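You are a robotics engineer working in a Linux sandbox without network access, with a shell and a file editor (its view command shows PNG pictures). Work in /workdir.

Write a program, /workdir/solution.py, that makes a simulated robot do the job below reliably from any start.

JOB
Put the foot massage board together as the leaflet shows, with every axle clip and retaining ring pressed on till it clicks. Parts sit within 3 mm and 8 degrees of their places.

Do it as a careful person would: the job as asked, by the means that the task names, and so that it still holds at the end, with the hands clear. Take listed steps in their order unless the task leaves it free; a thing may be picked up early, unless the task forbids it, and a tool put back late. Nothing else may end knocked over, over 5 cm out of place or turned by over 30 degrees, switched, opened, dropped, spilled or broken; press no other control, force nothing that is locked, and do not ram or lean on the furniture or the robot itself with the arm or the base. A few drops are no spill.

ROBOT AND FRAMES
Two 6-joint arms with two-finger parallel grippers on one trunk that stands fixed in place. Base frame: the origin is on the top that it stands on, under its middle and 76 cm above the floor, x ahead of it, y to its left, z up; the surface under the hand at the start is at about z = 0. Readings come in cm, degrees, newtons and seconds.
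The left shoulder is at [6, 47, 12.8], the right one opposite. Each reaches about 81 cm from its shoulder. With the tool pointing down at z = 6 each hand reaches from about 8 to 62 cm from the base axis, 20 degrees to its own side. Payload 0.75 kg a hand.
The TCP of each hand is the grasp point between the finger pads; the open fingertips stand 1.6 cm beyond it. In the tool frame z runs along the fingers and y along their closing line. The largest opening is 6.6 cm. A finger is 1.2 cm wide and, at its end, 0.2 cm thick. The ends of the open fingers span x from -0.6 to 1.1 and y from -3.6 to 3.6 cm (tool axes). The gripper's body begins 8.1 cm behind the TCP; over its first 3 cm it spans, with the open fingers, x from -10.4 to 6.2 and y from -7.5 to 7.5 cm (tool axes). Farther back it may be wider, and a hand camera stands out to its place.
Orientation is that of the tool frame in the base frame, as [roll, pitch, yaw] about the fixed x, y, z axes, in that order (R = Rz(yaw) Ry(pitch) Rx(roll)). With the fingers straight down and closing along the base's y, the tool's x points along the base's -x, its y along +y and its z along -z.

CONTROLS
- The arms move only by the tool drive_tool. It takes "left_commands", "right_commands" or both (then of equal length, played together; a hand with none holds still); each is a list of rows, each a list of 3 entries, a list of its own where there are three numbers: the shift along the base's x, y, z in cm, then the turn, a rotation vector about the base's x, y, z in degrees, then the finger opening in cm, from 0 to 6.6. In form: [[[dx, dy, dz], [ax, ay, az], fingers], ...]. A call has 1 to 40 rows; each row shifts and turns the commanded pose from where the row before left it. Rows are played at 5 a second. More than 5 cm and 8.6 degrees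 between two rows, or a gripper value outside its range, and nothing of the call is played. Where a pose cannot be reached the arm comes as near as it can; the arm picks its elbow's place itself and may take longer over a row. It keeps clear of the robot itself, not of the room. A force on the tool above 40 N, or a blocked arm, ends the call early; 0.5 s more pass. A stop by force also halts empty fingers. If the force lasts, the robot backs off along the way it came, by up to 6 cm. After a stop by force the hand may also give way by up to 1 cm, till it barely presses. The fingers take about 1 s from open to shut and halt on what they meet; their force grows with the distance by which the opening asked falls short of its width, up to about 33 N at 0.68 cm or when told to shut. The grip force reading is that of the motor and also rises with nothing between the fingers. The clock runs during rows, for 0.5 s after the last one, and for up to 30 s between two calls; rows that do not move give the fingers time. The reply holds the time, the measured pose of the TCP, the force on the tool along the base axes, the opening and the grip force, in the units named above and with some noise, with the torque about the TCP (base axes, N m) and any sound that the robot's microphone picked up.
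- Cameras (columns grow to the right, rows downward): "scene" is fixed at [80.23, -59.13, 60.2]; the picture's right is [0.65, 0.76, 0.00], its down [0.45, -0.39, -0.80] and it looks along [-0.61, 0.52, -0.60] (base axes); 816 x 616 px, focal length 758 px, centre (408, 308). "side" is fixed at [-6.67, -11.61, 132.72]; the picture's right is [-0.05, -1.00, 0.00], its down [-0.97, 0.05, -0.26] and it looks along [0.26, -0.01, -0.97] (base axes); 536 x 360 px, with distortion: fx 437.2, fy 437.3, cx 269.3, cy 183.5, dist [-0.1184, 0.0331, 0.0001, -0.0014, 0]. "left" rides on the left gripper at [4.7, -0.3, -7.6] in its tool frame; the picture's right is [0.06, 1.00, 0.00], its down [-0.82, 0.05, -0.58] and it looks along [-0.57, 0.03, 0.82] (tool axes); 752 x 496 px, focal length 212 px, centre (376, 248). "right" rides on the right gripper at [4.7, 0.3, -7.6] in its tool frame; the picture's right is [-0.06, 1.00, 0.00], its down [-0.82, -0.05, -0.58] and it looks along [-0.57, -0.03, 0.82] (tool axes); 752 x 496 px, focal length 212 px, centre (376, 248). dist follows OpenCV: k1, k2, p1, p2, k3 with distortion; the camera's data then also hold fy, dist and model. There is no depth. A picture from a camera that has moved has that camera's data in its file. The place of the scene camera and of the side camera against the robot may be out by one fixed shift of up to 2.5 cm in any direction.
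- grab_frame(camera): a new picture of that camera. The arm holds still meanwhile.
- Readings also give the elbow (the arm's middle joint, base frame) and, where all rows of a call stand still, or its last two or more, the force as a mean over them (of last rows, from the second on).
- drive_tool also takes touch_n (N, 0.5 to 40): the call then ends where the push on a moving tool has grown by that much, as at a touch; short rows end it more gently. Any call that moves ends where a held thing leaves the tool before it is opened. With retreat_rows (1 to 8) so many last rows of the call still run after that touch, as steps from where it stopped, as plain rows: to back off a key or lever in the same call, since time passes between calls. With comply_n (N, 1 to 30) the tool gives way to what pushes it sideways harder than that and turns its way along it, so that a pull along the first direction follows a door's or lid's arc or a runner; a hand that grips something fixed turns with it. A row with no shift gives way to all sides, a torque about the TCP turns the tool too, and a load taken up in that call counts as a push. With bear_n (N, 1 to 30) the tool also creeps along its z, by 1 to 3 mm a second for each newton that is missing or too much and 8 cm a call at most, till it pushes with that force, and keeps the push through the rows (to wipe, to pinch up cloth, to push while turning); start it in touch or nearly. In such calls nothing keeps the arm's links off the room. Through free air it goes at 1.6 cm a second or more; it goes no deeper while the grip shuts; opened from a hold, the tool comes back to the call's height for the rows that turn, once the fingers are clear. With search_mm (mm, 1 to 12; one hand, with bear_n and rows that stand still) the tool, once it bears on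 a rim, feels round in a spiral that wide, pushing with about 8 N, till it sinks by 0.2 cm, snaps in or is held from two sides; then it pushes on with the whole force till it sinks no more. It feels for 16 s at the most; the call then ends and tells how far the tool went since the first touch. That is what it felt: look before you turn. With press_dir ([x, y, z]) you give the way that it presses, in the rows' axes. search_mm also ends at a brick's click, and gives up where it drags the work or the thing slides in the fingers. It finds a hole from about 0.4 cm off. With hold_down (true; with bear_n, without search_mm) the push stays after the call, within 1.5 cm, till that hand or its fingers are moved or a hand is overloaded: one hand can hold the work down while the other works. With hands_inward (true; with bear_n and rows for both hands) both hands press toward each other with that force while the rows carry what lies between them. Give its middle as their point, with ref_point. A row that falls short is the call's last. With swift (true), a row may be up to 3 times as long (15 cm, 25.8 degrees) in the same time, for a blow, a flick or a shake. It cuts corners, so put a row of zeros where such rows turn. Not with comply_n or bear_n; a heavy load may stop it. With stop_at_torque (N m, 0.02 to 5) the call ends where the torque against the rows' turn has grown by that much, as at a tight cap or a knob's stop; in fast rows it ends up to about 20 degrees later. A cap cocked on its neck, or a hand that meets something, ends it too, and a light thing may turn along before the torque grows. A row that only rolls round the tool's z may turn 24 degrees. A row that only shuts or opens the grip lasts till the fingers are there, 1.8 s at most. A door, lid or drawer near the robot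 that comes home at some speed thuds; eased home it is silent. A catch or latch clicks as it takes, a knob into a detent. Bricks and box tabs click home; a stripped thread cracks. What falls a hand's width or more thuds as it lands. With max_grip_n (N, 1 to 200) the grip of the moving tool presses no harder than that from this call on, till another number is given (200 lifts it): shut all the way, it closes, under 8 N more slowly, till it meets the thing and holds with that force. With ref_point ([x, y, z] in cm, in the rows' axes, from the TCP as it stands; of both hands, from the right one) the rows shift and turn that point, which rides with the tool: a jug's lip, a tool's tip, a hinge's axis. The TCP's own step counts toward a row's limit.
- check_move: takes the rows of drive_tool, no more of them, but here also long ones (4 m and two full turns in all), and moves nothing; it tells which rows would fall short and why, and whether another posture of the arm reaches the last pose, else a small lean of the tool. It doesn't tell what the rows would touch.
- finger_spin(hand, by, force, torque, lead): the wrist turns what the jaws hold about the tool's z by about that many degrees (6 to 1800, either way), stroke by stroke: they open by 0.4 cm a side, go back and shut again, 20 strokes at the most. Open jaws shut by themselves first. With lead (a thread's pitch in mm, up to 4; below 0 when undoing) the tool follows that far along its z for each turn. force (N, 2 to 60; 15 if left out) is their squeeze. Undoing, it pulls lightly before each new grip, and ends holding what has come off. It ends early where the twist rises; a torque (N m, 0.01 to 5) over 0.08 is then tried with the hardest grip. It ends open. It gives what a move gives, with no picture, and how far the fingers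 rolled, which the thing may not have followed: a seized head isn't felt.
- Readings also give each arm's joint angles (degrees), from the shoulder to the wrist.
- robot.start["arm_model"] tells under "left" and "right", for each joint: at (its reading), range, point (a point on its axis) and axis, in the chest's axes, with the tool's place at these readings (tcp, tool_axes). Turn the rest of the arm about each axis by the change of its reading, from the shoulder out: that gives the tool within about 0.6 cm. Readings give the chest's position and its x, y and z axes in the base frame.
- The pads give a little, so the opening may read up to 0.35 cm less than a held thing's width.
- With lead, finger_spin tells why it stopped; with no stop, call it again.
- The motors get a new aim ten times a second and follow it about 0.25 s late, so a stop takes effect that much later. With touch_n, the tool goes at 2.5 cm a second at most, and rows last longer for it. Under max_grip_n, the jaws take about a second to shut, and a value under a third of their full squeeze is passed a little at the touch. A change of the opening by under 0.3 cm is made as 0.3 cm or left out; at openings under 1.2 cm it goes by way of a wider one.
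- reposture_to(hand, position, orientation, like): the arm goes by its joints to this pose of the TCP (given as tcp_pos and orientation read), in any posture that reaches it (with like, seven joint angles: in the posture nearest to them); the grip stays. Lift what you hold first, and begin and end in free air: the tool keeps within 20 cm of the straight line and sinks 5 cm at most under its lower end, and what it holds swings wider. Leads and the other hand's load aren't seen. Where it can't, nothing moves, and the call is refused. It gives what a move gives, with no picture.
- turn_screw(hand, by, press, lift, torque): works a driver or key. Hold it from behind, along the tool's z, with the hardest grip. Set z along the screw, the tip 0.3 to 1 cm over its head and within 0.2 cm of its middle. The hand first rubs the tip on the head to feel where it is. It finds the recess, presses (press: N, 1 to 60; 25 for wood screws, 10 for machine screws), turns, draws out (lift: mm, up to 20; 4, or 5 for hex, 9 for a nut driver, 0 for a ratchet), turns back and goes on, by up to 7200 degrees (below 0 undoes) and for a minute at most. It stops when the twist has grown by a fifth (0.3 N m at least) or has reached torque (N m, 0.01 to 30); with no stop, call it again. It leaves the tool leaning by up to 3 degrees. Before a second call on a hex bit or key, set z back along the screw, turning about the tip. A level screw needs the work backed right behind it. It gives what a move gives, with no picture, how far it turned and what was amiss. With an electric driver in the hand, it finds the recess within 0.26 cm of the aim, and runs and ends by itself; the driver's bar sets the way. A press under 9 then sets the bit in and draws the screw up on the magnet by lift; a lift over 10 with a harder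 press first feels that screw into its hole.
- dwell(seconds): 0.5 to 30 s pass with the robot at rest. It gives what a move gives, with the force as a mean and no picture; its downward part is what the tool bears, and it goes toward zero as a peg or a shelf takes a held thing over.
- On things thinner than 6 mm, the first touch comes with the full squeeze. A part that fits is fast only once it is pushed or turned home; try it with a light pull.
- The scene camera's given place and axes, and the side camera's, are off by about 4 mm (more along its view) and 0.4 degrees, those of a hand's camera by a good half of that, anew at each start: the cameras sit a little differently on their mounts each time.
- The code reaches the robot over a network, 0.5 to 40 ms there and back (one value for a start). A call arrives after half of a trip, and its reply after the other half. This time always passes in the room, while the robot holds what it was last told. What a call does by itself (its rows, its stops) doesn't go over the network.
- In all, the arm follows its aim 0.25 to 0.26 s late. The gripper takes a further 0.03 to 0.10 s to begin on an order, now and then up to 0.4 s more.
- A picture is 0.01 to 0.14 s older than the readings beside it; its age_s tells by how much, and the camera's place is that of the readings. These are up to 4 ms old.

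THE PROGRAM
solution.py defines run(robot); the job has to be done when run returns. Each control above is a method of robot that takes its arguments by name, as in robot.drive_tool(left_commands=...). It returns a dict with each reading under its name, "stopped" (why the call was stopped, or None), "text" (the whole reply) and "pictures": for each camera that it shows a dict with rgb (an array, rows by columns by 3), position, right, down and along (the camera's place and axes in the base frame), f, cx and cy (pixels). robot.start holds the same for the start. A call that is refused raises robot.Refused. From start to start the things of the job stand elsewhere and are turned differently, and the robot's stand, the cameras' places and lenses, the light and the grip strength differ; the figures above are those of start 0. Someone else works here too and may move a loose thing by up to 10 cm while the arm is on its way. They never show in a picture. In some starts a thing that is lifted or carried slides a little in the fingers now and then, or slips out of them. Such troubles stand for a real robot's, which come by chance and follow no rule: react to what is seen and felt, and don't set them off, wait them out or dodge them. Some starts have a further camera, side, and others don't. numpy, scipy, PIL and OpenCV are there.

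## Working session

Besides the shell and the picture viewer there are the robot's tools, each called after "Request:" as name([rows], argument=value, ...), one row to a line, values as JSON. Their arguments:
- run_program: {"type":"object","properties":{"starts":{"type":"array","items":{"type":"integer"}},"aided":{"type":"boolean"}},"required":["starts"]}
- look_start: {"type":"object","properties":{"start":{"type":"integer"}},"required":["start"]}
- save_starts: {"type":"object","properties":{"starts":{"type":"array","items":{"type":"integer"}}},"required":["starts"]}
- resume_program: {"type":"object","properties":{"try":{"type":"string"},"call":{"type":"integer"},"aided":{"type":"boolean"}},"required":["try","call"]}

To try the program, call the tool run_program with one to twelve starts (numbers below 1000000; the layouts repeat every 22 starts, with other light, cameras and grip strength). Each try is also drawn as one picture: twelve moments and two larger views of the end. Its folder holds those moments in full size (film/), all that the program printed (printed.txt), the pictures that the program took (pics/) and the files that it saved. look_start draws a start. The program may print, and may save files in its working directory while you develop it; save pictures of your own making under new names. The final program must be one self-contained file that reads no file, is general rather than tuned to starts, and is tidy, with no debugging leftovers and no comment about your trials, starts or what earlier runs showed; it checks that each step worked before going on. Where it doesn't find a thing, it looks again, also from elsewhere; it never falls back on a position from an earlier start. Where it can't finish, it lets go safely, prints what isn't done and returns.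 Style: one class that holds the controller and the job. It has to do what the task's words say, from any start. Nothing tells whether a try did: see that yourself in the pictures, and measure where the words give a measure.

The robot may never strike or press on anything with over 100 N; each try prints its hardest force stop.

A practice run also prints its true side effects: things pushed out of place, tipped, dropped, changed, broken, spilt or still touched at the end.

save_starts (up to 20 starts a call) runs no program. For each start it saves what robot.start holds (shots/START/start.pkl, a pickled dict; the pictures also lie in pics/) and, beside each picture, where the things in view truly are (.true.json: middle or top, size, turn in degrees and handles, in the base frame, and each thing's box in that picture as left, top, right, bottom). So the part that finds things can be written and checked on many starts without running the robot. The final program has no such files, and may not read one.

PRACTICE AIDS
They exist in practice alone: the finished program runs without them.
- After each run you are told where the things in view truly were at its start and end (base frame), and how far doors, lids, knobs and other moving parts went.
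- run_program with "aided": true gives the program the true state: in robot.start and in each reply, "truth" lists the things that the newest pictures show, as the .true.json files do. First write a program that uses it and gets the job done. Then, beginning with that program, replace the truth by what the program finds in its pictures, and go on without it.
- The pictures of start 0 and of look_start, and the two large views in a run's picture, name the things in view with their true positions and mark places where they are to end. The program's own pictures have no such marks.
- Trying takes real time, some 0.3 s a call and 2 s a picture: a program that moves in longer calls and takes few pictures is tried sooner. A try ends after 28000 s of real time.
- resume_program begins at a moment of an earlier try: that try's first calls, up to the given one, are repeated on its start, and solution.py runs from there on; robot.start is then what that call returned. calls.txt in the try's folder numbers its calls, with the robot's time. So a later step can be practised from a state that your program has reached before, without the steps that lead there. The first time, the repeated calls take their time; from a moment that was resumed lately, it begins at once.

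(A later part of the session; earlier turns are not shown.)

```bash
cd /workdir && ls && ls runs 2>/dev/null | tail -20; cat br.sh sh.sh devsol.py
```

```text
br.sh
build.sh
devsol.py
pics
runs
sh.sh
shots
solution.py
src
start0
tools
versions
view
026_start228
026_start230
026_start231
026_start232
026_start234
026_start239
026_start240
026_start241
027_start1000
027_start1001
027_start1002
027_start1003
027_start1004
027_start1005
027_start1006
027_start1007
027_start1008
027_start1009
027_start1010
027_start1011
#!/bin/sh
# troubles only
for r in "$@"; do d=$(ls -d /workdir/runs/$r* | tail -1); echo "=== $d"; grep "!!\|END\|^stock\|out of reach\|stopped\|lay \|press_home\|Error\|dev limit\|seated False\|thud\|SLID" $d/log.txt | cut -c1-150 | head -${N:-25}; done
#!/bin/sh
# short view of a log
for r in "$@"; do d=$(ls -d /workdir/runs/$r* | tail -1); echo "=== $d"; grep -v "^    0\.\|^   ck" $d/log.txt | cut -c1-170; done
import sys; sys.path.insert(0,'/workdir/tools')
from dev import run
```

```bash
cd /workdir && wc -l src/*.py && cat src/f_class.py
```

```text
  127 src/a_geometry.py
  175 src/b_shapes.py
  172 src/c_vision.py
  130 src/d_search.py
   67 src/e_terrain.py
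  476 src/f_class.py
  104 src/g_plan.py
  205 src/h_job.py
 1456 total
class Assembly:
    """The controller and the job."""

    def __init__(self, robot):
        self.robot = robot
        self.arms = [self.new_arm(name) for name in ("left", "right")]
        self.boards, self.sightings, self.misfit = [], [], 0.
        self.loose, self.mounted = [], []
        self.ground = np.full(MAP_SIZE, CLUTTER_TOP, np.float32)
        self.doubtful, self.clicked, self.setbacks = False, False, 0
        self.random = np.random.default_rng(0)

    def new_arm(self, name):
        """An arm's state. Its errors: six joint offsets, camera shift and turn, stand's lean."""
        start = self.robot.start
        shoulder = np.add(start["chest position"], start["arm_model"][name]["point"][1])
        arm = Record(name=name, shoulder=shoulder, side=np.sign(shoulder[1]), lag=np.zeros(6),
                     opening=WIDEST, held=None, parked=False, wood=None,
                     errors=np.zeros(14), usual=np.zeros(14),
                     doubt=np.r_[1.5 * DEG, [3 * DEG] * 5, .2, .2, .3, [.3 * DEG] * 5])
        self.read(arm, start)
        arm.mount = inv(self.tool(arm)) @ camera_pose(start["pictures"][name])
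        return arm

    # ------------------------------------------------------------ moving

    @staticmethod
    def read(arm, reply):
        turn = Rotation.from_euler("xyz", reply[arm.name + "_orientation"], degrees=True)
        arm.joints = inverse(pose(arm.shoulder), pose(reply[arm.name + "_tcp_pos"], turn.as_rotvec()))
        arm.gap, arm.force = reply[arm.name + "_finger_gap"], reply[arm.name + "_contact_force"]

    def call(self, control, **arguments):
        """Uses one of the robot's controls and listens for a click meanwhile."""
        try:
            reply = getattr(self.robot, control)(**arguments)
        except self.robot.Refused as refusal:
            raise InterruptedError(str(refusal)) from refusal
        self.clicked |= re.search(r"heard:.*(snap|click)", reply["text"]) is not None
        return reply

    @staticmethod
    def stand(arm):
        return pose(arm.shoulder, (*arm.errors[12:], 0))

    def posture(self, arm, joints):
        """Where the tool and the joints truly are at these readings."""
        return forward(self.stand(arm), joints + arm.errors[:6])

    def tool(self, arm):
        return self.posture(arm, arm.joints)[0]

    def levers(self, arm):
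        """How far the tool moves, along x, y and z, for a turn of each joint."""
        tool, hinges = self.posture(arm, arm.joints)
        return np.cross(hinges[:, 1], tool[:3, 3] - hinges[:, 0]).T

    def solve(self, arm, tools):
        """The joint readings at which the tool truly has these poses, or comes nearest."""
        joints = inverse(self.stand(arm), tools, STRETCH) - arm.errors[:6]
        return np.clip(joints, LOWEST - 3 * DEG, HIGHEST + DEG)

    def reaches(self, arm, tools):
        joints = inverse(self.stand(arm), tools) - arm.errors[:6]
        return ((joints > LOWEST) & (joints < HIGHEST)).all(-1)

    def command(self, arm, aims, rest):
        """Plays rows through these commanded joint angles; raises InterruptedError at a stop."""
        aim, rows = arm.joints + arm.lag, []
        for stop in aims:
            step = between(*(forward(np.eye(4), joints - SAG)[0] for joints in (aim, stop)))
            pieces = int(max(norm(step[:3]) / 4.8, norm(step[3:]) / (8.4 * DEG))) + 1
            step, aim = step / pieces, stop
            rows += [[step[:3].tolist(), (step[3:] / DEG).tolist(), arm.opening]] * pieces
        rows += [[[0, 0, 0], [0, 0, 0], arm.opening]] * rest
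        for first in range(0, len(rows), 40):
            reply = self.call("drive_tool", **{arm.name + "_commands": rows[first:first + 40]})
            self.read(arm, reply)
            if reply["stopped"]:
                arm.lag = np.zeros(6)
                raise InterruptedError(reply["stopped"])
        arm.lag = aim - arm.joints

    def drive(self, arm, path, rest=1):
        """Follows a path of joint readings, one a row, leading each joint by its friction."""
        before, last, lag, way, aims = arm.joints, arm.joints, arm.lag, np.zeros(6), []
        for joints in path:
            turning = abs(joints - last) > .04 * DEG
            way = np.where(turning, np.sign(joints - last), way)
            lag = np.where(turning, way * play(joints), lag)
            if not aims and abs(lag - arm.lag).max() > DEG:
                aims.append(last + lag)
            aims.append(joints + lag)
            last = joints
        self.command(arm, aims, rest)
        followed, limit = (abs(arm.joints - before) > .3 * DEG) & (way != 0), play(arm.joints)
        arm.lag = np.where(followed, way * limit, np.clip(arm.lag, -limit, limit))

    def line(self, arm, goal):
        """Moves the tool straight to a pose, by about a centimetre a row."""
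        start = self.tool(arm)
        step = between(start, goal)
        count = int(max(norm(step[:3]), norm(step[3:]) * 20)) + 1
        tools = np.array([moved(start, step * share) for share in np.arange(1, count + 1) / count])
        self.drive(arm, self.solve(arm, tools))

    def nudge(self, arm, goal, onward=(0, 0, 0)):
        """One short step: the big joints make up what is missing to the goal, and all go onward."""
        levers = self.levers(arm)[:, :3]
        miss = goal[:3, 3] - self.tool(arm)[:3, 3]
        step = np.linalg.solve(levers.T @ levers + np.eye(3), levers.T @ miss)
        here, there = self.solve(arm, np.array([goal, moved(goal, onward)]))
        self.drive(arm, [arm.joints + np.r_[step, 0, 0, 0] + there - here])

    def settle(self, arm, goal, within):
        """Brings the tool to within that many cm sideways of a pose, and about to its height."""
        miss = between(self.tool(arm), goal)
        if norm(miss[:3]) > .6 or norm(miss[3:]) > 1.2 * DEG:
            self.line(arm, goal)
        for _ in range(6):
            miss = (self.tool(arm) - goal)[:3, 3]
            if arm.force[2] > TOUCH:
                raise InterruptedError("the hand met something on its way down")
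            if norm(miss[:2]) < within and abs(miss[2]) < .4:
                break
            self.nudge(arm, moved(goal, np.clip(miss[2] - .1, -.25, .2) * Z))

    def lower(self, arm, goal, way=Z):
        """Comes down to a pose against this direction in short steps, until there or in touch.

        Gives the distance that is left.
        """
        left = (self.tool(arm) - goal)[:3, 3] @ way
        for _ in range(int(left / .4) + 6):
            if left < .08 or self.clicked or arm.force[2] > TOUCH:
                break
            self.nudge(arm, moved(goal, left * way), -min(left, .4) * way)
            left = (self.tool(arm) - goal)[:3, 3] @ way
        return left

    def press(self, arm, hardest):
        """Pushes straight down, harder step by step, until a click; then eases off."""
        start = self.tool(arm)[2, 3]
        for _ in range(18):
            if self.clicked or arm.force[2] > hardest or start - self.tool(arm)[2, 3] > 1.5:
                break
            self.command(arm, [arm.joints + arm.lag - 3.5 * self.levers(arm)[2] / STIFFNESS], 1)
        self.command(arm, [arm.joints], 1)

    def grip(self, arm, opening):
        """Opens or shuts the fingers, with the arm no longer pushing, and waits for them."""
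        if arm.force[2] > TOUCH:
            self.command(arm, [arm.joints], 1)
        rest = 3 + int(abs(arm.gap - opening) * .8)
        arm.opening = float(np.clip(opening, 0, WIDEST))
        self.command(arm, [], rest)

    def back_out(self, arm, distance=5.):
        tool = self.tool(arm)
        self.line(arm, moved(tool, way_out(tool) * distance))

    def outer_points(self, arm):
        """Points on the hand and on what it holds, in the tool's frame."""
        held = [apply(arm.held.grip, corners_of(arm.held.kind))] if arm.held else []
        return np.vstack([hand_points(arm.gap, max(arm.gap, arm.opening)), *held])

    def swing(self, arm, goal):
        """Moves the tool up, across and down to a pose, as low as is safe."""
        def tools_at(path):
            return np.array([self.posture(arm, joints)[0] for joints in path])

        ends = np.array([self.tool(arm), goal])
        points, heights = self.outer_points(arm), self.terrain().wide
        for height in range(6, 30, 2):
            raised = ends.copy()
            raised[:, 2, 3] = np.maximum(ends[:, 2, 3], height)
            across = tools_at(np.linspace(*self.solve(arm, raised), 40))
            across[:, 2, 3] = np.maximum(across[:, 2, 3], height)
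            if headroom(apply(tools_at(self.solve(arm, across)), points), heights).min() > 1.5:
                break
        up, down = np.linspace(ends[0], raised[0], 5), np.linspace(raised[1], ends[1], 5)
        tools = np.concatenate([up, across, down])
        steps = np.array([between(a, b) for a, b in zip(tools, tools[1:])])
        steps = np.maximum(norm(steps[:, :3], axis=1), norm(steps[:, 3:], axis=1) * 28)
        length = np.r_[0, np.cumsum(steps)]
        count = int(length[-1] / 2.5) + 3
        speed = np.minimum(np.minimum(np.arange(count), np.arange(count)[::-1]) + 1, 3)
        stops = length[-1] * np.cumsum(speed) / speed.sum()
        path = [np.interp(stops, length, column) for column in self.solve(arm, tools).T]
        self.drive(arm, np.transpose(path), rest=2)

    def park(self, arm):
        if not arm.parked:
            self.swing(arm, pose(arm.shoulder + (22, 0, 14)) @ DOWN)
            arm.parked = True

    def travel(self, arm, goal):
        """Moves the tool to a pose, with the other arm out of the way."""
        self.park(self.arms[arm is self.arms[0]])
        arm.parked = False
        self.swing(arm, goal)

    # ------------------------------------------------------------ seeing the board

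    def camera(self, arm, joints):
        tool, hinges = self.posture(arm, joints)
        return tool @ arm.mount @ pose(arm.errors[6:9], arm.errors[9:12]), hinges

    def photograph(self, arm):
        """Takes a picture with the arm's camera and masks its own fingers."""
        view = develop(self.call("grab_frame", camera=arm.name)["pictures"][arm.name])
        view.arm, view.joints, view.gap = arm, arm.joints, arm.gap
        self.update(view)
        return view

    def update(self, view):
        """Places a view by the arm's latest calibration."""
        view.camera = self.camera(view.arm, view.joints)[0]
        view.tool = self.posture(view.arm, view.joints)[0]
        view.hidden = covered(unmasked(view), [(fingers(FINGER, view.gap), view.tool)]).hidden

    def viewpoint(self, arm, target, distance, turn=0., lean=0.):
        """A safe tool pose in reach whose camera looks at the target from about that far."""
        out, points, heights = target - arm.shoulder, self.outer_points(arm), self.terrain().wide
        for distance in distance + np.arange(0, 15, 3):
            for tilt in np.arange(lean, 70 * DEG, 5 * DEG):
                tool = (pose(turn=np.arctan2(out[1], out[0]) * Z) @ pose(turn=(np.pi - tilt) * Y)
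                        @ pose(turn=turn * Z))
                tool[:3, 3] = target - tool[:3, :3] @ (arm.mount[:3, 3] + distance * (Z - .14 * X))
                if self.reaches(arm, tool) and headroom(apply(tool, points), heights) > 3:
                    return tool
        return None

    def look(self, arm, *aim):
        """A view of a target, in a list that is empty if there is no safe place for it."""
        tool = self.viewpoint(arm, *aim)
        if tool is None:
            return []
        self.travel(arm, tool)
        return [self.photograph(arm)]

    def find_mount(self, arm, views):
        """Measures from the open fingertips' outline how the camera sits on the hand."""
        camera = inv(views[0].tool) @ views[0].camera
        views = [Record(**{**vars(view), "camera": camera}) for view in views]
        for view in views:
            view.hidden = 1 - paint(view, fingers([box((0, .5, .6), (3, 3, 3))], view.gap), np.eye(4))
        gap = np.mean([view.gap for view in views])
        found = fit(views, [("dark", fingers([FINGERTIP], gap))], np.eye(4), camera,
                    (.3, .3, .4, 1e-3, 1e-3, 1e-3), (12, 8, 5, 3, 2), halo=.03)
        if found.score > .5:
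            arm.usual[6:9] = arm.errors[6:9] = arm.errors[6:9] - found.change[:3]
            arm.doubt[6:9] = (.03, .03, .05)

    @property
    def board(self):
        x, y, yaw = self.boards[-1]
        return pose((x, y, 0), yaw * Z)

    def on_board(self, colour=None):
        """The (solids, pose) of the mounted parts, or of those of one colour."""
        return [(kind.solids, self.board @ seat) for kind, seat in self.mounted
                if colour in (None, kind.colour)]

    def over_board(self, point):
        return (abs(apply(inv(self.board), point)[0, :2]) < (14, 8)).all()

    def calibrate(self, sightings, boards):
        """The arms' errors and board places that explain these sightings best, and the misfit."""
        arms = [Record(**vars(arm)) for arm in self.arms]
        state = np.r_[arms[0].errors, arms[1].errors, np.ravel(boards)]
        usual = np.r_[arms[0].usual, arms[1].usual, np.ravel(boards)]
        prior = np.r_[arms[0].doubt, arms[1].doubt, np.full(state.size - 28, 100.)] ** -2
        for _ in range(6):
            arms[0].errors, arms[1].errors = state[:14], state[14:28]
            normal, pull = np.diag(prior), prior * (usual - state)
            misfit = (prior * (usual - state) ** 2).sum()
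            for seen in sightings:
                camera, hinges = self.camera(arms[seen.arm], seen.joints)
                own, place = 14 * seen.arm, 28 + 3 * seen.board
                x, y, yaw = state[place:place + 3]
                miss = between(np.eye(4), seen.matrix @ inv(pose((x, y, 0), yaw * Z)) @ camera)
                points = np.vstack([hinges[:, 0], hinges[:2, 0], (x, y, 0)])
                axes = np.vstack([hinges[:, 1], X, Y, Z])
                twists = np.hstack([np.cross(axes, camera[:3, 3] - points) @ camera[:3, :3],
                                    axes @ camera[:3, :3]]).T
                slope = np.zeros((6, state.size))
                slope[:, own:own + 14] = np.hstack([twists[:, :6], np.eye(6), twists[:, 6:8]])
                slope[:3, place:place + 2], slope[:, place + 2] = -camera[:2, :3].T, -twists[:, 8]
                square = miss @ seen.weight @ miss
                weighted = slope.T @ seen.weight / np.sqrt(1 + square / 20)
                normal, pull = normal + weighted @ slope, pull - weighted @ miss
                misfit += 40 * (np.sqrt(1 + square / 20) - 1)
            step = np.linalg.solve(normal, pull)
            state = state + step
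            if step @ pull < .3:
                break
        return state, misfit

    def learn(self, view, found):
        """Adds a sighting of the board, which may have been moved; false if it cannot be right."""
        wobble = np.diag(np.r_[[.06] * 3, [.12 * DEG] * 3] ** 2)
        weight = inv(inv(found.information + 1e-3 * np.eye(6)) + wobble)
        place = (*found.pose[:2, 3], np.arctan2(found.pose[1, 0], found.pose[0, 0]))
        matrix = inv(view.camera) @ found.pose
        stayed = [(self.boards, 20)] if self.boards else []
        shifted = [(self.boards + [place], 35)] if found.score > .62 else []
        for boards, allowed in stayed + shifted:
            seen = Record(arm=int(view.arm is self.arms[1]), joints=view.joints, matrix=matrix,
                          weight=weight, board=len(boards) - 1)
            state, misfit = self.calibrate(self.sightings + [seen], boards)
            if misfit - self.misfit < allowed:
                self.arms[0].errors, self.arms[1].errors = state[:14], state[14:28]
                self.boards, self.misfit = list(state[28:].reshape(-1, 3)), misfit
                self.sightings.append(seen)
                self.update(view)
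                view.board = view.camera @ matrix
                return True
        return False

    def see_board(self, view, search=False):
        """Finds the board where it is expected or, with search, anywhere in the picture."""
        def found_at(seen, guess, shift, reaches, least):
            found = fit([seen], BOARD, guess, seen.camera, [shift] * 3 + [2 * shift * DEG] * 3, reaches, 3.)
            return found.score > .5 and found.edges > least and self.learn(view, found)

        self.update(view)
        held, far = view.arm.held, (16, 12, 8, 5, 3, 2, 2)
        bare = covered(view, [(held.kind.solids, view.tool @ held.grip)] if held else [])
        if self.boards:
            seen = covered(bare, self.on_board())
            if found_at(seen, self.board, .3, (6, 4, 2, 2), 60) or found_at(seen, self.board, 1., far, 120):
                return True
        if not search:
            return False
        ahead = view.camera[:3, 3] + view.camera[:3, :3] @ (0, -.3, 1) * (view.camera[2, 3] - PLATE_TOP)
        poses = [pose((*ahead[:2], 0), yaw * Z) for yaw in np.arange(0, 360, 10) * DEG]
        for _, guess in match([bare], BOARD, poses, np.r_[ahead[:2], PLATE_TOP], 18, 30, .4, 1.2)[:4]:
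            parts = [(kind.solids, guess @ seat) for kind, seat in self.mounted]
            if found_at(covered(bare, parts), guess, 3., far, 120):
                return True
        return False

    def study_board(self, arm):
        """Views of the board from several sides, which calibrate the arm."""
        views = []
        for along, distance, turn, lean in ((0, 30, 0, 0), (0, 24, 70, 0), (0, 22, -70, 0),
                                            (0, 20, 0, 25), (6, 18, 0, 0), (-6, 18, 0, 0)):
            target = apply(self.board, np.array([along, 0, PLATE_TOP]))[0]
            for view in self.look(arm, target, distance, turn * DEG, lean * DEG):
                self.see_board(view, search=True)
                views.append(view)
        return views

    # ------------------------------------------------------------ seeing the table

    def sweep(self, arm, x):
        """Views from above along a line over the arm's side of the table, the innermost first."""
        views = []
        for stop in [(21, 40), (21, 49)] + [(x, y) for y in range(51, -4, -9)]:
            target = np.r_[stop, PLATE_TOP] * (1, arm.side, 1)
            out = target - arm.shoulder
            views += self.look(arm, target, 30, np.arctan2(out[1], out[0]) + arm.side * np.pi / 2)
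        return views[::-1]

    def overview(self, x):
        """Sweeps with both arms and finds the board in the views."""
        views = []
        for arm in self.arms:
            own, seen = self.sweep(arm, x), False
            if arm.wood is None:
                arm.wood = wood_colour(own)
                self.find_mount(arm, own)
            for number, view in enumerate(own):
                seen |= self.see_board(view, search=not seen and number < 4)
            views += own
        return views

    def map_table(self, views):
        for view in views:
            self.update(view)
        things = [(part.kind.solids, part.pose) for part in self.loose]
        self.ground = map_ground(views, things + self.on_board() + [(FITTINGS + PLATE, self.board)])
        raise_map(self.ground, POLE, np.eye(4))
        for arm in self.arms:
            foot = pose(arm.shoulder * (1, 1, 0))
            beside = foot @ pose((16, 0, 3)) @ DOWN
            read = forward(pose(arm.shoulder), self.solve(arm, beside))[0]
            raise_map(self.ground, PEDESTAL, beside @ inv(read) @ foot)

    def missing(self, kind):
        """How many parts of a kind are neither mounted, held nor known to lie somewhere."""
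        known = ([own for own, _ in self.mounted] + [part.kind for part in self.loose]
                 + [arm.held.kind for arm in self.arms if arm.held])
        return len(kind.seats) - sum(own is kind for own in known)

    def floors(self, kind, point):
        """The heights that a part near this point may rest on."""
        around = self.ground[cells(lathe([(kind.radius + r, 0) for r in (.5, 1, 1.5)], point))]
        on_tray = (around < TRAY_TOP).mean() > 6 * (around == 0).mean() + .2
        return (TRAY_TOP,) if on_tray else (0, TRAY_TOP)

    def take_stock(self, views):
        """Finds the loose parts in these views and maps all else as obstacles."""
        self.loose, finds = [], []
        self.map_table(views)
        for kind in filter(self.missing, KINDS):
            alike = self.on_board(kind.colour)
            if kind.colour in ("dark", "steel"):
                alike.append((FITTINGS, self.board))
            masked = [covered(view, alike) for view in views]
            for point in blobs(masked, kind, TRAY_TOP)[:self.missing(kind) + 5]:
                if not self.over_board(point):
                    finds.append(identify(masked, kind, point, self.floors(kind, point), kind.tips))
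            for point in list(filter(self.over_board, blobs(masked, kind, PLATE_TOP + 1.2)))[:2]:
                finds.append(identify(masked, kind, point, PLATE_TOP + np.arange(4) * .8, 12.))
        for part in sorted(finds, key=lambda part: -part.score):
            if part.score > .25 and self.missing(part.kind) and all(
                    norm(part.pose[:3, 3] - other.pose[:3, 3]) > 1.5 for other in self.loose):
                self.loose.append(part)
        self.map_table(views)
        self.doubtful = False

    def survey(self):
        """Calibrates both arms on the board and takes stock; true if there were views enough."""
        self.boards, self.sightings, self.misfit = [], [], 0.
        views = self.overview(SWEEPS[self.setbacks % len(SWEEPS)])
        if not self.boards:
            raise InterruptedError("the board was not found")
        self.map_table(views)
        self.take_stock(views + self.study_board(self.arms[0]) + self.study_board(self.arms[1]))
        return len(self.sightings) > 2 * len(self.boards) + 8

    def look_again(self):
        """Takes stock anew, from more places as long as parts are missing."""
        views = []
        for x in SWEEPS:
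            views += self.overview(x)
            self.take_stock(views)
            if not any(map(self.missing, KINDS)):
                break

    def see_held(self, view):
        """Measures how the part sits in the fingers; only a clearly better fit says it turned."""
        held, colour = view.arm.held, view.arm.held.kind.colour
        if colour == "steel":
            return
        if colour != "dark":
            alike = [(part.kind.solids, part.pose) for part in self.loose if part.kind is held.kind]
            view = covered(unmasked(view), alike + self.on_board(colour) + self.on_board("steel"), 1)

        def fitted(grip, spread, reaches):
            jaws = np.array([(-9, -1, -9), (9, 1, 9)]) * (1, view.gap / 2 + PAD_GIVE, 1) + grip[1, 3] * Y
            looks = [[points.clip(*jaws) for points in body] for body in placed(held.kind.looks, grip)]
            found = fit([view], [(colour, looks)], view.tool, view.tool @ pose(grip[:3, 3]),
                        spread * np.repeat([1, DEG], 3), reaches, halo=.1)
            return found.score, inv(view.tool) @ found.pose @ grip

        score, grip = fitted(held.taken, (.15, .05, .2, .5, .5, .5), (10, 7, 4, 3, 2, 2))
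        free_score, free_grip = fitted(held.grip, (.4, .05, .4, 2, 12, 2), (16, 12, 8, 5, 3, 2, 2))
        before = held.grip
        if free_score > max(score + .14, .45):
            held.grip = free_grip
        elif score > .45:
            held.grip = grip
        if differ(before, held.grip):
            raise InterruptedError(f"the {held.kind.name} has slid in the fingers")

    def see_seated(self, view, kind, seat):
        """Whether the view shows a part of this kind sitting in this seat."""
        place = (view.board if self.see_board(view) else self.board) @ seat
        if kind.colour == "steel":
            return (signs(view, "glint")[paint(view, kind.looks, place) > 0] > 0).sum() >= 3
        found = fit([view], [(kind.colour, kind.looks)], place, place,
                    (.2, .2, .003 if kind.clicks else .1, DEG, DEG, 3 * DEG), (7, 5, 3, 2, 2))
        return found.score > .4 and norm(found.change[:3]) < .32 and norm(found.change[3:]) < 8 * DEG
```

```bash
cd /workdir && cat src/g_plan.py src/h_job.py
```

```text
    # ------------------------------------------------------------ planning

    def terrain(self, without=None):
        """The heights of everything, widened by a tight, a roomy and a wide margin."""
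        heights = self.ground.copy()
        for part in self.loose:
            if part is not without:
                raise_map(heights, part.kind.solids, part.pose)
        heights = grown(heights, .2 / CELL)
        for solids, place in self.on_board() + [(FITTINGS + PLATE, self.board)] if self.boards else []:
            raise_map(heights, solids, place)
        return Record(tight=heights, roomy=grown(heights, .4 / CELL), wide=grown(heights, 1.4 / CELL))

    def rate(self, arm, tools, width, terrain):
        """What each tool pose costs with jaws opened for this width; infinite if it cannot be."""
        costs = np.full(tools.shape[:-2], np.inf)
        usable = tools[..., 2, 2] < -np.cos(53 * DEG)
        for lift in (0, 4):
            usable[usable] = self.reaches(arm, pose(lift * Z) @ tools[usable])
        tools = tools[usable]
        points = apply(tools, hand_points(width, width + GRIP_ROOM))
        joints = self.solve(arm, tools) / DEG
        cost = ((np.arccos(np.clip(-tools[:, 2, 2], -1, 1)) / (25 * DEG)) ** 2
                + 1.5 * (headroom(points, terrain.roomy) < .1) + 2 * (headroom(points, terrain.wide) < -6)
                + .4 * (joints[:, 5] / 120) ** 4 + (40 / joints[:, 2]) ** 4
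                + self.random.uniform(0, .7 * self.setbacks, len(tools)))
        clear = headroom(points, terrain.tight) > .1 - .1 * min(self.setbacks, 3)
        costs[usable] = np.where(clear, cost, np.inf)
        return costs

    def options(self, kind, place, terrain):
        """The cost and tool pose of each grasp on a part at this place, by arm and grasp."""
        tools = place @ kind.twins @ kind.grasps[:, None]
        costs = np.empty((2, *tools.shape[:2]))
        for number, arm in enumerate(self.arms):
            for width in set(kind.widths):
                same = np.equal(kind.widths, width)
                costs[number, same] = self.rate(arm, tools[same], width, terrain)
        return costs.min(2), tools[np.arange(len(tools)), costs.argmin(2)]

    def free_spots(self, terrain):
        """A few points on the bare table that are handy for both arms."""
        room = cv2.distanceTransform(np.uint8(terrain.tight < .05), cv2.DIST_L2, 5) * CELL
        points = grid(2.).reshape(-1, 3)
        points = points[(abs(points[:, :2] - (28, 0)) < (18, 45)).all(1) & (room[cells(points)] > 3.5)]
        tools = np.tile(turns(Z, range(0, 360, 45)) @ DOWN, (len(points), 1, 1, 1))
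        tools[..., :3, 3] = points[:, None] + 2 * Z
        costs = sum(np.minimum(self.rate(arm, tools, 3., terrain), 4).mean(1) for arm in self.arms)
        costs, spots = costs - .3 * np.minimum(room[cells(points)], 7), []
        for _ in range(min(4, len(points))):
            spots.append(points[costs.argmin()])
            costs[norm(points - spots[-1], axis=1) < 7] += 9
        return spots

    def free_places(self, kind, terrain):
        """Poses in which a part can be laid on the bare table."""
        places = [pose(spot, yaw * DEG * Z) @ rest for spot in self.free_spots(terrain)
                  for rest, yaws in zip(kind.rests, kind.yaws) for yaw in yaws]
        return [place for place in places
                if terrain.roomy[cells(apply(place, corners_of(kind)))].max() < .05]

    def prospects(self, kind, seat, terrain, detour):
        """Places to put a part, the seat first, and what it costs to mount it from each;
        also that cost for a part in hand, by arm and grasp. A detour lets it be gripped anew."""
        places = [pose(kind.drop * Z) @ self.board @ seat]
        places += self.free_places(kind, terrain) if detour else []
        costs = np.array([self.options(kind, place, terrain)[0] for place in places])
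        values = np.r_[0, np.full(len(places) - 1, np.inf)]
        for _ in range(4):
            onward = (costs + values[:, None, None]).min(0)
            values[1:] = REGRASP + (costs[1:] + onward).min((1, 2))
        return Record(places=np.array(places), values=values, onward=onward)

    def plan_pick(self, kind, seat):
        """The best part, arm and grasp for this seat, or None; parts astray on the board first."""
        best, parts = Record(cost=np.inf), [part for part in self.loose if part.kind is kind]
        for detour in (False, True):
            for part in [part for part in parts if self.over_board(part.pose[:3, 3])] or parts:
                terrain = self.terrain(part)
                costs, tools = self.options(kind, part.pose, terrain)
                if costs.min() + detour * REGRASP < best.cost:
                    costs = costs + self.prospects(kind, seat, terrain, detour).onward
                    number, grasp = np.unravel_index(costs.argmin(), costs.shape)
                    if costs.min() < best.cost:
                        best = Record(cost=costs.min(), part=part, arm=self.arms[number],
                                      tool=tools[number, grasp], grasp=grasp)
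        return best if np.isfinite(best.cost) else None

    def plan_put(self, arm, seat):
        """Where the held part goes next, as which twin, and whether that is the seat; or None."""
        held, terrain, best = arm.held, self.terrain(), Record(cost=np.inf)
        grip = held.grip if differ(held.meant, held.grip) else held.meant
        for detour, fall, enough in ((False, 0, 0), (True, 0, REGRASP), (True, .5, 30)):
            if best.cost > enough:
                outlook = self.prospects(held.kind, seat, terrain, detour)
                places = outlook.places[:, None] @ held.kind.twins
                places[1:, :, 2, 3] += fall
                costs = self.rate(arm, places @ inv(grip), held.width, terrain) + outlook.values[:, None]
                costs[0] += 40 * (held.tries >= 3)
                number, twin = np.unravel_index(costs.argmin(), costs.shape)
                best = Record(cost=costs.min(), place=outlook.places[number], seated=number == 0,
                              twin=held.kind.twins[twin])
        return best if np.isfinite(best.cost) else None

    # ------------------------------------------------------------ handling the parts

    def check_grip(self, arm, slack=.3):
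        """Raises InterruptedError, with the hand empty and open, unless it still holds its part."""
        if not -.55 < arm.gap - arm.held.width < slack:
            name, arm.held, self.doubtful = arm.held.kind.name, None, True
            self.grip(arm, arm.gap + GRIP_ROOM)
            raise InterruptedError(f"the {name} is not in the fingers")

    def pick(self, plan):
        """Takes a loose part after a close look at it."""
        arm, part, kind = plan.arm, plan.part, plan.part.kind
        width, meant = kind.widths[plan.grasp], inv(kind.grasps[plan.grasp])
        self.grip(arm, WIDEST)
        self.travel(arm, moved(plan.tool, way_out(plan.tool) * 5))
        view = self.photograph(arm)
        self.see_board(view)
        found = refit([view], kind, part.pose, .6, part.tilt)
        if found.score < .4 or norm(found.change[:3]) > 1.3:
            raise InterruptedError(f"the {kind.name} is not where it was")
        tool = found.pose @ inv(part.pose) @ plan.tool
        if differ(tool, plan.tool) and np.isinf(self.rate(arm, tool[None], width, self.terrain(part))[0]):
            raise InterruptedError(f"the {kind.name} lies otherwise than it seemed")
        arm.opening = min(WIDEST, width + GRIP_ROOM)
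        self.settle(arm, moved(tool, way_out(tool) * 2.4), .12)
        if self.lower(arm, tool, way_out(tool)) > .55:
            raise InterruptedError(f"the fingers did not get down round the {kind.name}")
        self.loose = [other for other in self.loose if other is not part]
        arm.held = Record(kind=kind, meant=meant, taken=meant, grip=meant, width=width, tries=0)
        self.grip(arm, 0)
        arm.held.taken = arm.held.grip = inv(self.tool(arm)) @ tool @ meant
        arm.held.grip[1, 3] = 0
        self.check_grip(arm, slack=GRIP_ROOM - .1)
        self.back_out(arm)
        self.check_grip(arm)
        self.see_held(self.photograph(arm))

    def let_go(self, arm):
        """Opens the fingers and takes them up and away."""
        arm.held = None
        self.grip(arm, arm.gap + GRIP_ROOM)
        self.back_out(arm)
        self.grip(arm, WIDEST)

    def lay_down(self, arm, plan):
        """Sets the held part down on the table."""
        held, place = arm.held, plan.place @ plan.twin
        self.travel(arm, pose(3.5 * Z) @ place @ inv(held.grip))
        self.check_grip(arm)
        self.see_held(self.photograph(arm))
        tool = place @ inv(held.grip)
        self.settle(arm, pose(1.2 * Z) @ tool, .15)
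        if self.lower(arm, pose(-.1 * Z) @ tool) > .8:
            raise InterruptedError(f"the {held.kind.name} did not get down to the table")
        lying = moved(plan.place, (self.tool(arm) @ held.grip - place)[:3, 3] * (1, 1, 0))
        self.loose.append(Record(kind=held.kind, pose=lying, tilt=held.kind.tips))
        self.let_go(arm)

    def set_aside(self, arm):
        """Lets go of the held part on a bare spot, however it sits in the fingers."""
        terrain = self.terrain()
        spots = np.array([pose(spot + 4 * Z) for spot in self.free_spots(terrain)]).reshape(-1, 4, 4)
        tools = combined(spots, turns(Z, range(0, 360, 30)) @ DOWN)
        costs = self.rate(arm, tools, arm.held.width, terrain)
        if np.isfinite(costs).any() and self.setbacks < ATTEMPTS - 2:
            self.travel(arm, tools[costs.argmin()])
        self.doubtful = True
        self.lower(arm, moved(self.tool(arm), -self.tool(arm)[2, 3] * Z))
        self.let_go(arm)

    def insert(self, arm, seat):
        """Lines the held part up over its seat, lowers it, presses it home and lets it go."""
        held, kind = arm.held, arm.held.kind
        held.tries += 1
        tool = self.board @ seat @ inv(held.grip)
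        way = Z + kind.slant * np.sign(seat[1, 3]) * self.board[:3, 1]
        self.travel(arm, moved(tool, (kind.entry + 2.8) * way))
        for lift, within in ((kind.entry + .6, .15), (kind.entry, .07)):
            self.check_grip(arm)
            view = self.photograph(arm)
            if not self.see_board(view):
                self.find_board(arm)
                raise InterruptedError("the board is not where it was")
            self.see_held(view)
            before, tool = tool, view.board @ seat @ inv(held.grip)
            if norm((tool - before)[:3, 3]) > 1.5:
                raise InterruptedError(f"the {kind.name} is not over its seat")
            self.settle(arm, moved(tool, lift * way), within)
        if self.lower(arm, moved(tool, kind.drop * Z), way / norm(way)) > .6 and not self.clicked:
            raise InterruptedError(f"the {kind.name} did not go down into its seat")
        if kind.clicks:
            self.press(arm, PUSH_IN_GRIP)
        self.let_go(arm)

    def find_board(self, arm):
        """Looks for the board from above, round where it was."""
        middle = self.board[:3, 3] + PLATE_TOP * Z
        return any(self.see_board(view, search=True) for shift in (0 * X, 8 * Y, -8 * Y, -8 * X, 8 * X)
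                   for view in self.look(arm, middle + shift, 28))

    def press_home(self, kind, seat):
        """Presses with the fingertips on a part that sits loosely on its seat."""
        tips, terrain = combined(seat @ kind.twins, kind.presses), self.terrain()
        costs = np.array([self.rate(arm, pose(.3 * Z) @ self.board @ tips, kind.press_gap, terrain)
                          for arm in self.arms])
        if np.isinf(costs.min()):
            raise InterruptedError(f"the {kind.name} is out of reach")
        number, best = np.unravel_index(costs.argmin(), costs.shape)
        arm = self.arms[number]
        self.travel(arm, pose(4 * Z) @ self.board @ tips[best])
        view = self.photograph(arm)
        if not self.see_board(view):
            raise InterruptedError("the board is not where it was")
        tool = view.board @ tips[best]
        self.grip(arm, kind.press_gap)
        self.settle(arm, pose(1.2 * Z) @ tool, .07)
        self.lower(arm, tool)
        self.press(arm, PUSH_WITH_TIPS)
        self.back_out(arm)
        self.grip(arm, WIDEST)

    def recover(self):
        """Takes the hands up after a step that went wrong, but never a part that has clicked on."""
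        self.setbacks += 1
        for arm in self.arms:
            if arm.held and self.clicked:
                arm.held = None
            with suppress(InterruptedError):
                if not arm.parked:
                    self.grip(arm, 0 if arm.held else arm.gap + GRIP_ROOM)
                    self.back_out(arm, 4 if self.tool(arm)[2, 3] < 14 else 0)
            with suppress(InterruptedError):
                if arm.held:
                    self.check_grip(arm)
        self.doubtful |= not self.holder() and not self.clicked

    def holder(self):
        return next((arm for arm in self.arms if arm.held), None)

    # ------------------------------------------------------------ the job

    def advance(self, kind, seat):
        """Takes the next step towards filling a seat; true once it is filled."""
        if self.clicked:
            return True
        if not self.holder():
            if self.doubtful or not any(part.kind is kind for part in self.loose):
                self.look_again()
            plan = self.plan_pick(kind, seat)
            if plan is None:
                raise InterruptedError(f"no {kind.name} is in sight and in reach")
            self.pick(plan)
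        arm = self.holder()
        plan = self.plan_put(arm, seat)
        if plan is None:
            self.set_aside(arm)
            return False
        if not plan.seated:
            self.lay_down(arm, plan)
            return False
        self.insert(arm, seat @ plan.twin)
        if not self.clicked and not self.see_seated(self.photograph(arm), kind, seat):
            raise InterruptedError(f"the {kind.name} does not sit in its seat")
        for _ in range(2):
            if kind.clicks and not self.clicked:
                self.press_home(kind, seat)
        if kind.clicks and not self.clicked:
            raise InterruptedError(f"the {kind.name} did not click")
        return True

    def withdraw(self):
        """Sets down what is still held and parks both arms."""
        if self.holder():
            self.set_aside(self.holder())
        for arm in self.arms:
            self.park(arm)
        return True

    def persist(self, step, *arguments):
        """Repeats a step until it reports success; gives the reason if it never does."""
        self.setbacks, self.clicked, reason = 0, False, "it took too many attempts"
        for _ in range(ATTEMPTS):
            try:
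                if step(*arguments):
                    return None
            except (InterruptedError, ValueError, cv2.error) as error:
                reason = str(error)
                self.recover()
        return reason

    def run(self):
        """Mounts the parts in the leaflet's order, as far as it gets."""
        steps = [(kind, seat) for kind in KINDS for seat in kind.seats]
        reason = self.persist(self.survey)
        for kind, seat in steps:
            reason = reason or self.persist(self.advance, kind, seat)
            if not reason:
                self.mounted.append((kind, seat))
        self.persist(self.withdraw)
        if reason:
            print(f"Not done ({reason}):", ", ".join(kind.name for kind, _ in steps[len(self.mounted):]))


def run(robot):
    Assembly(robot).run()
```

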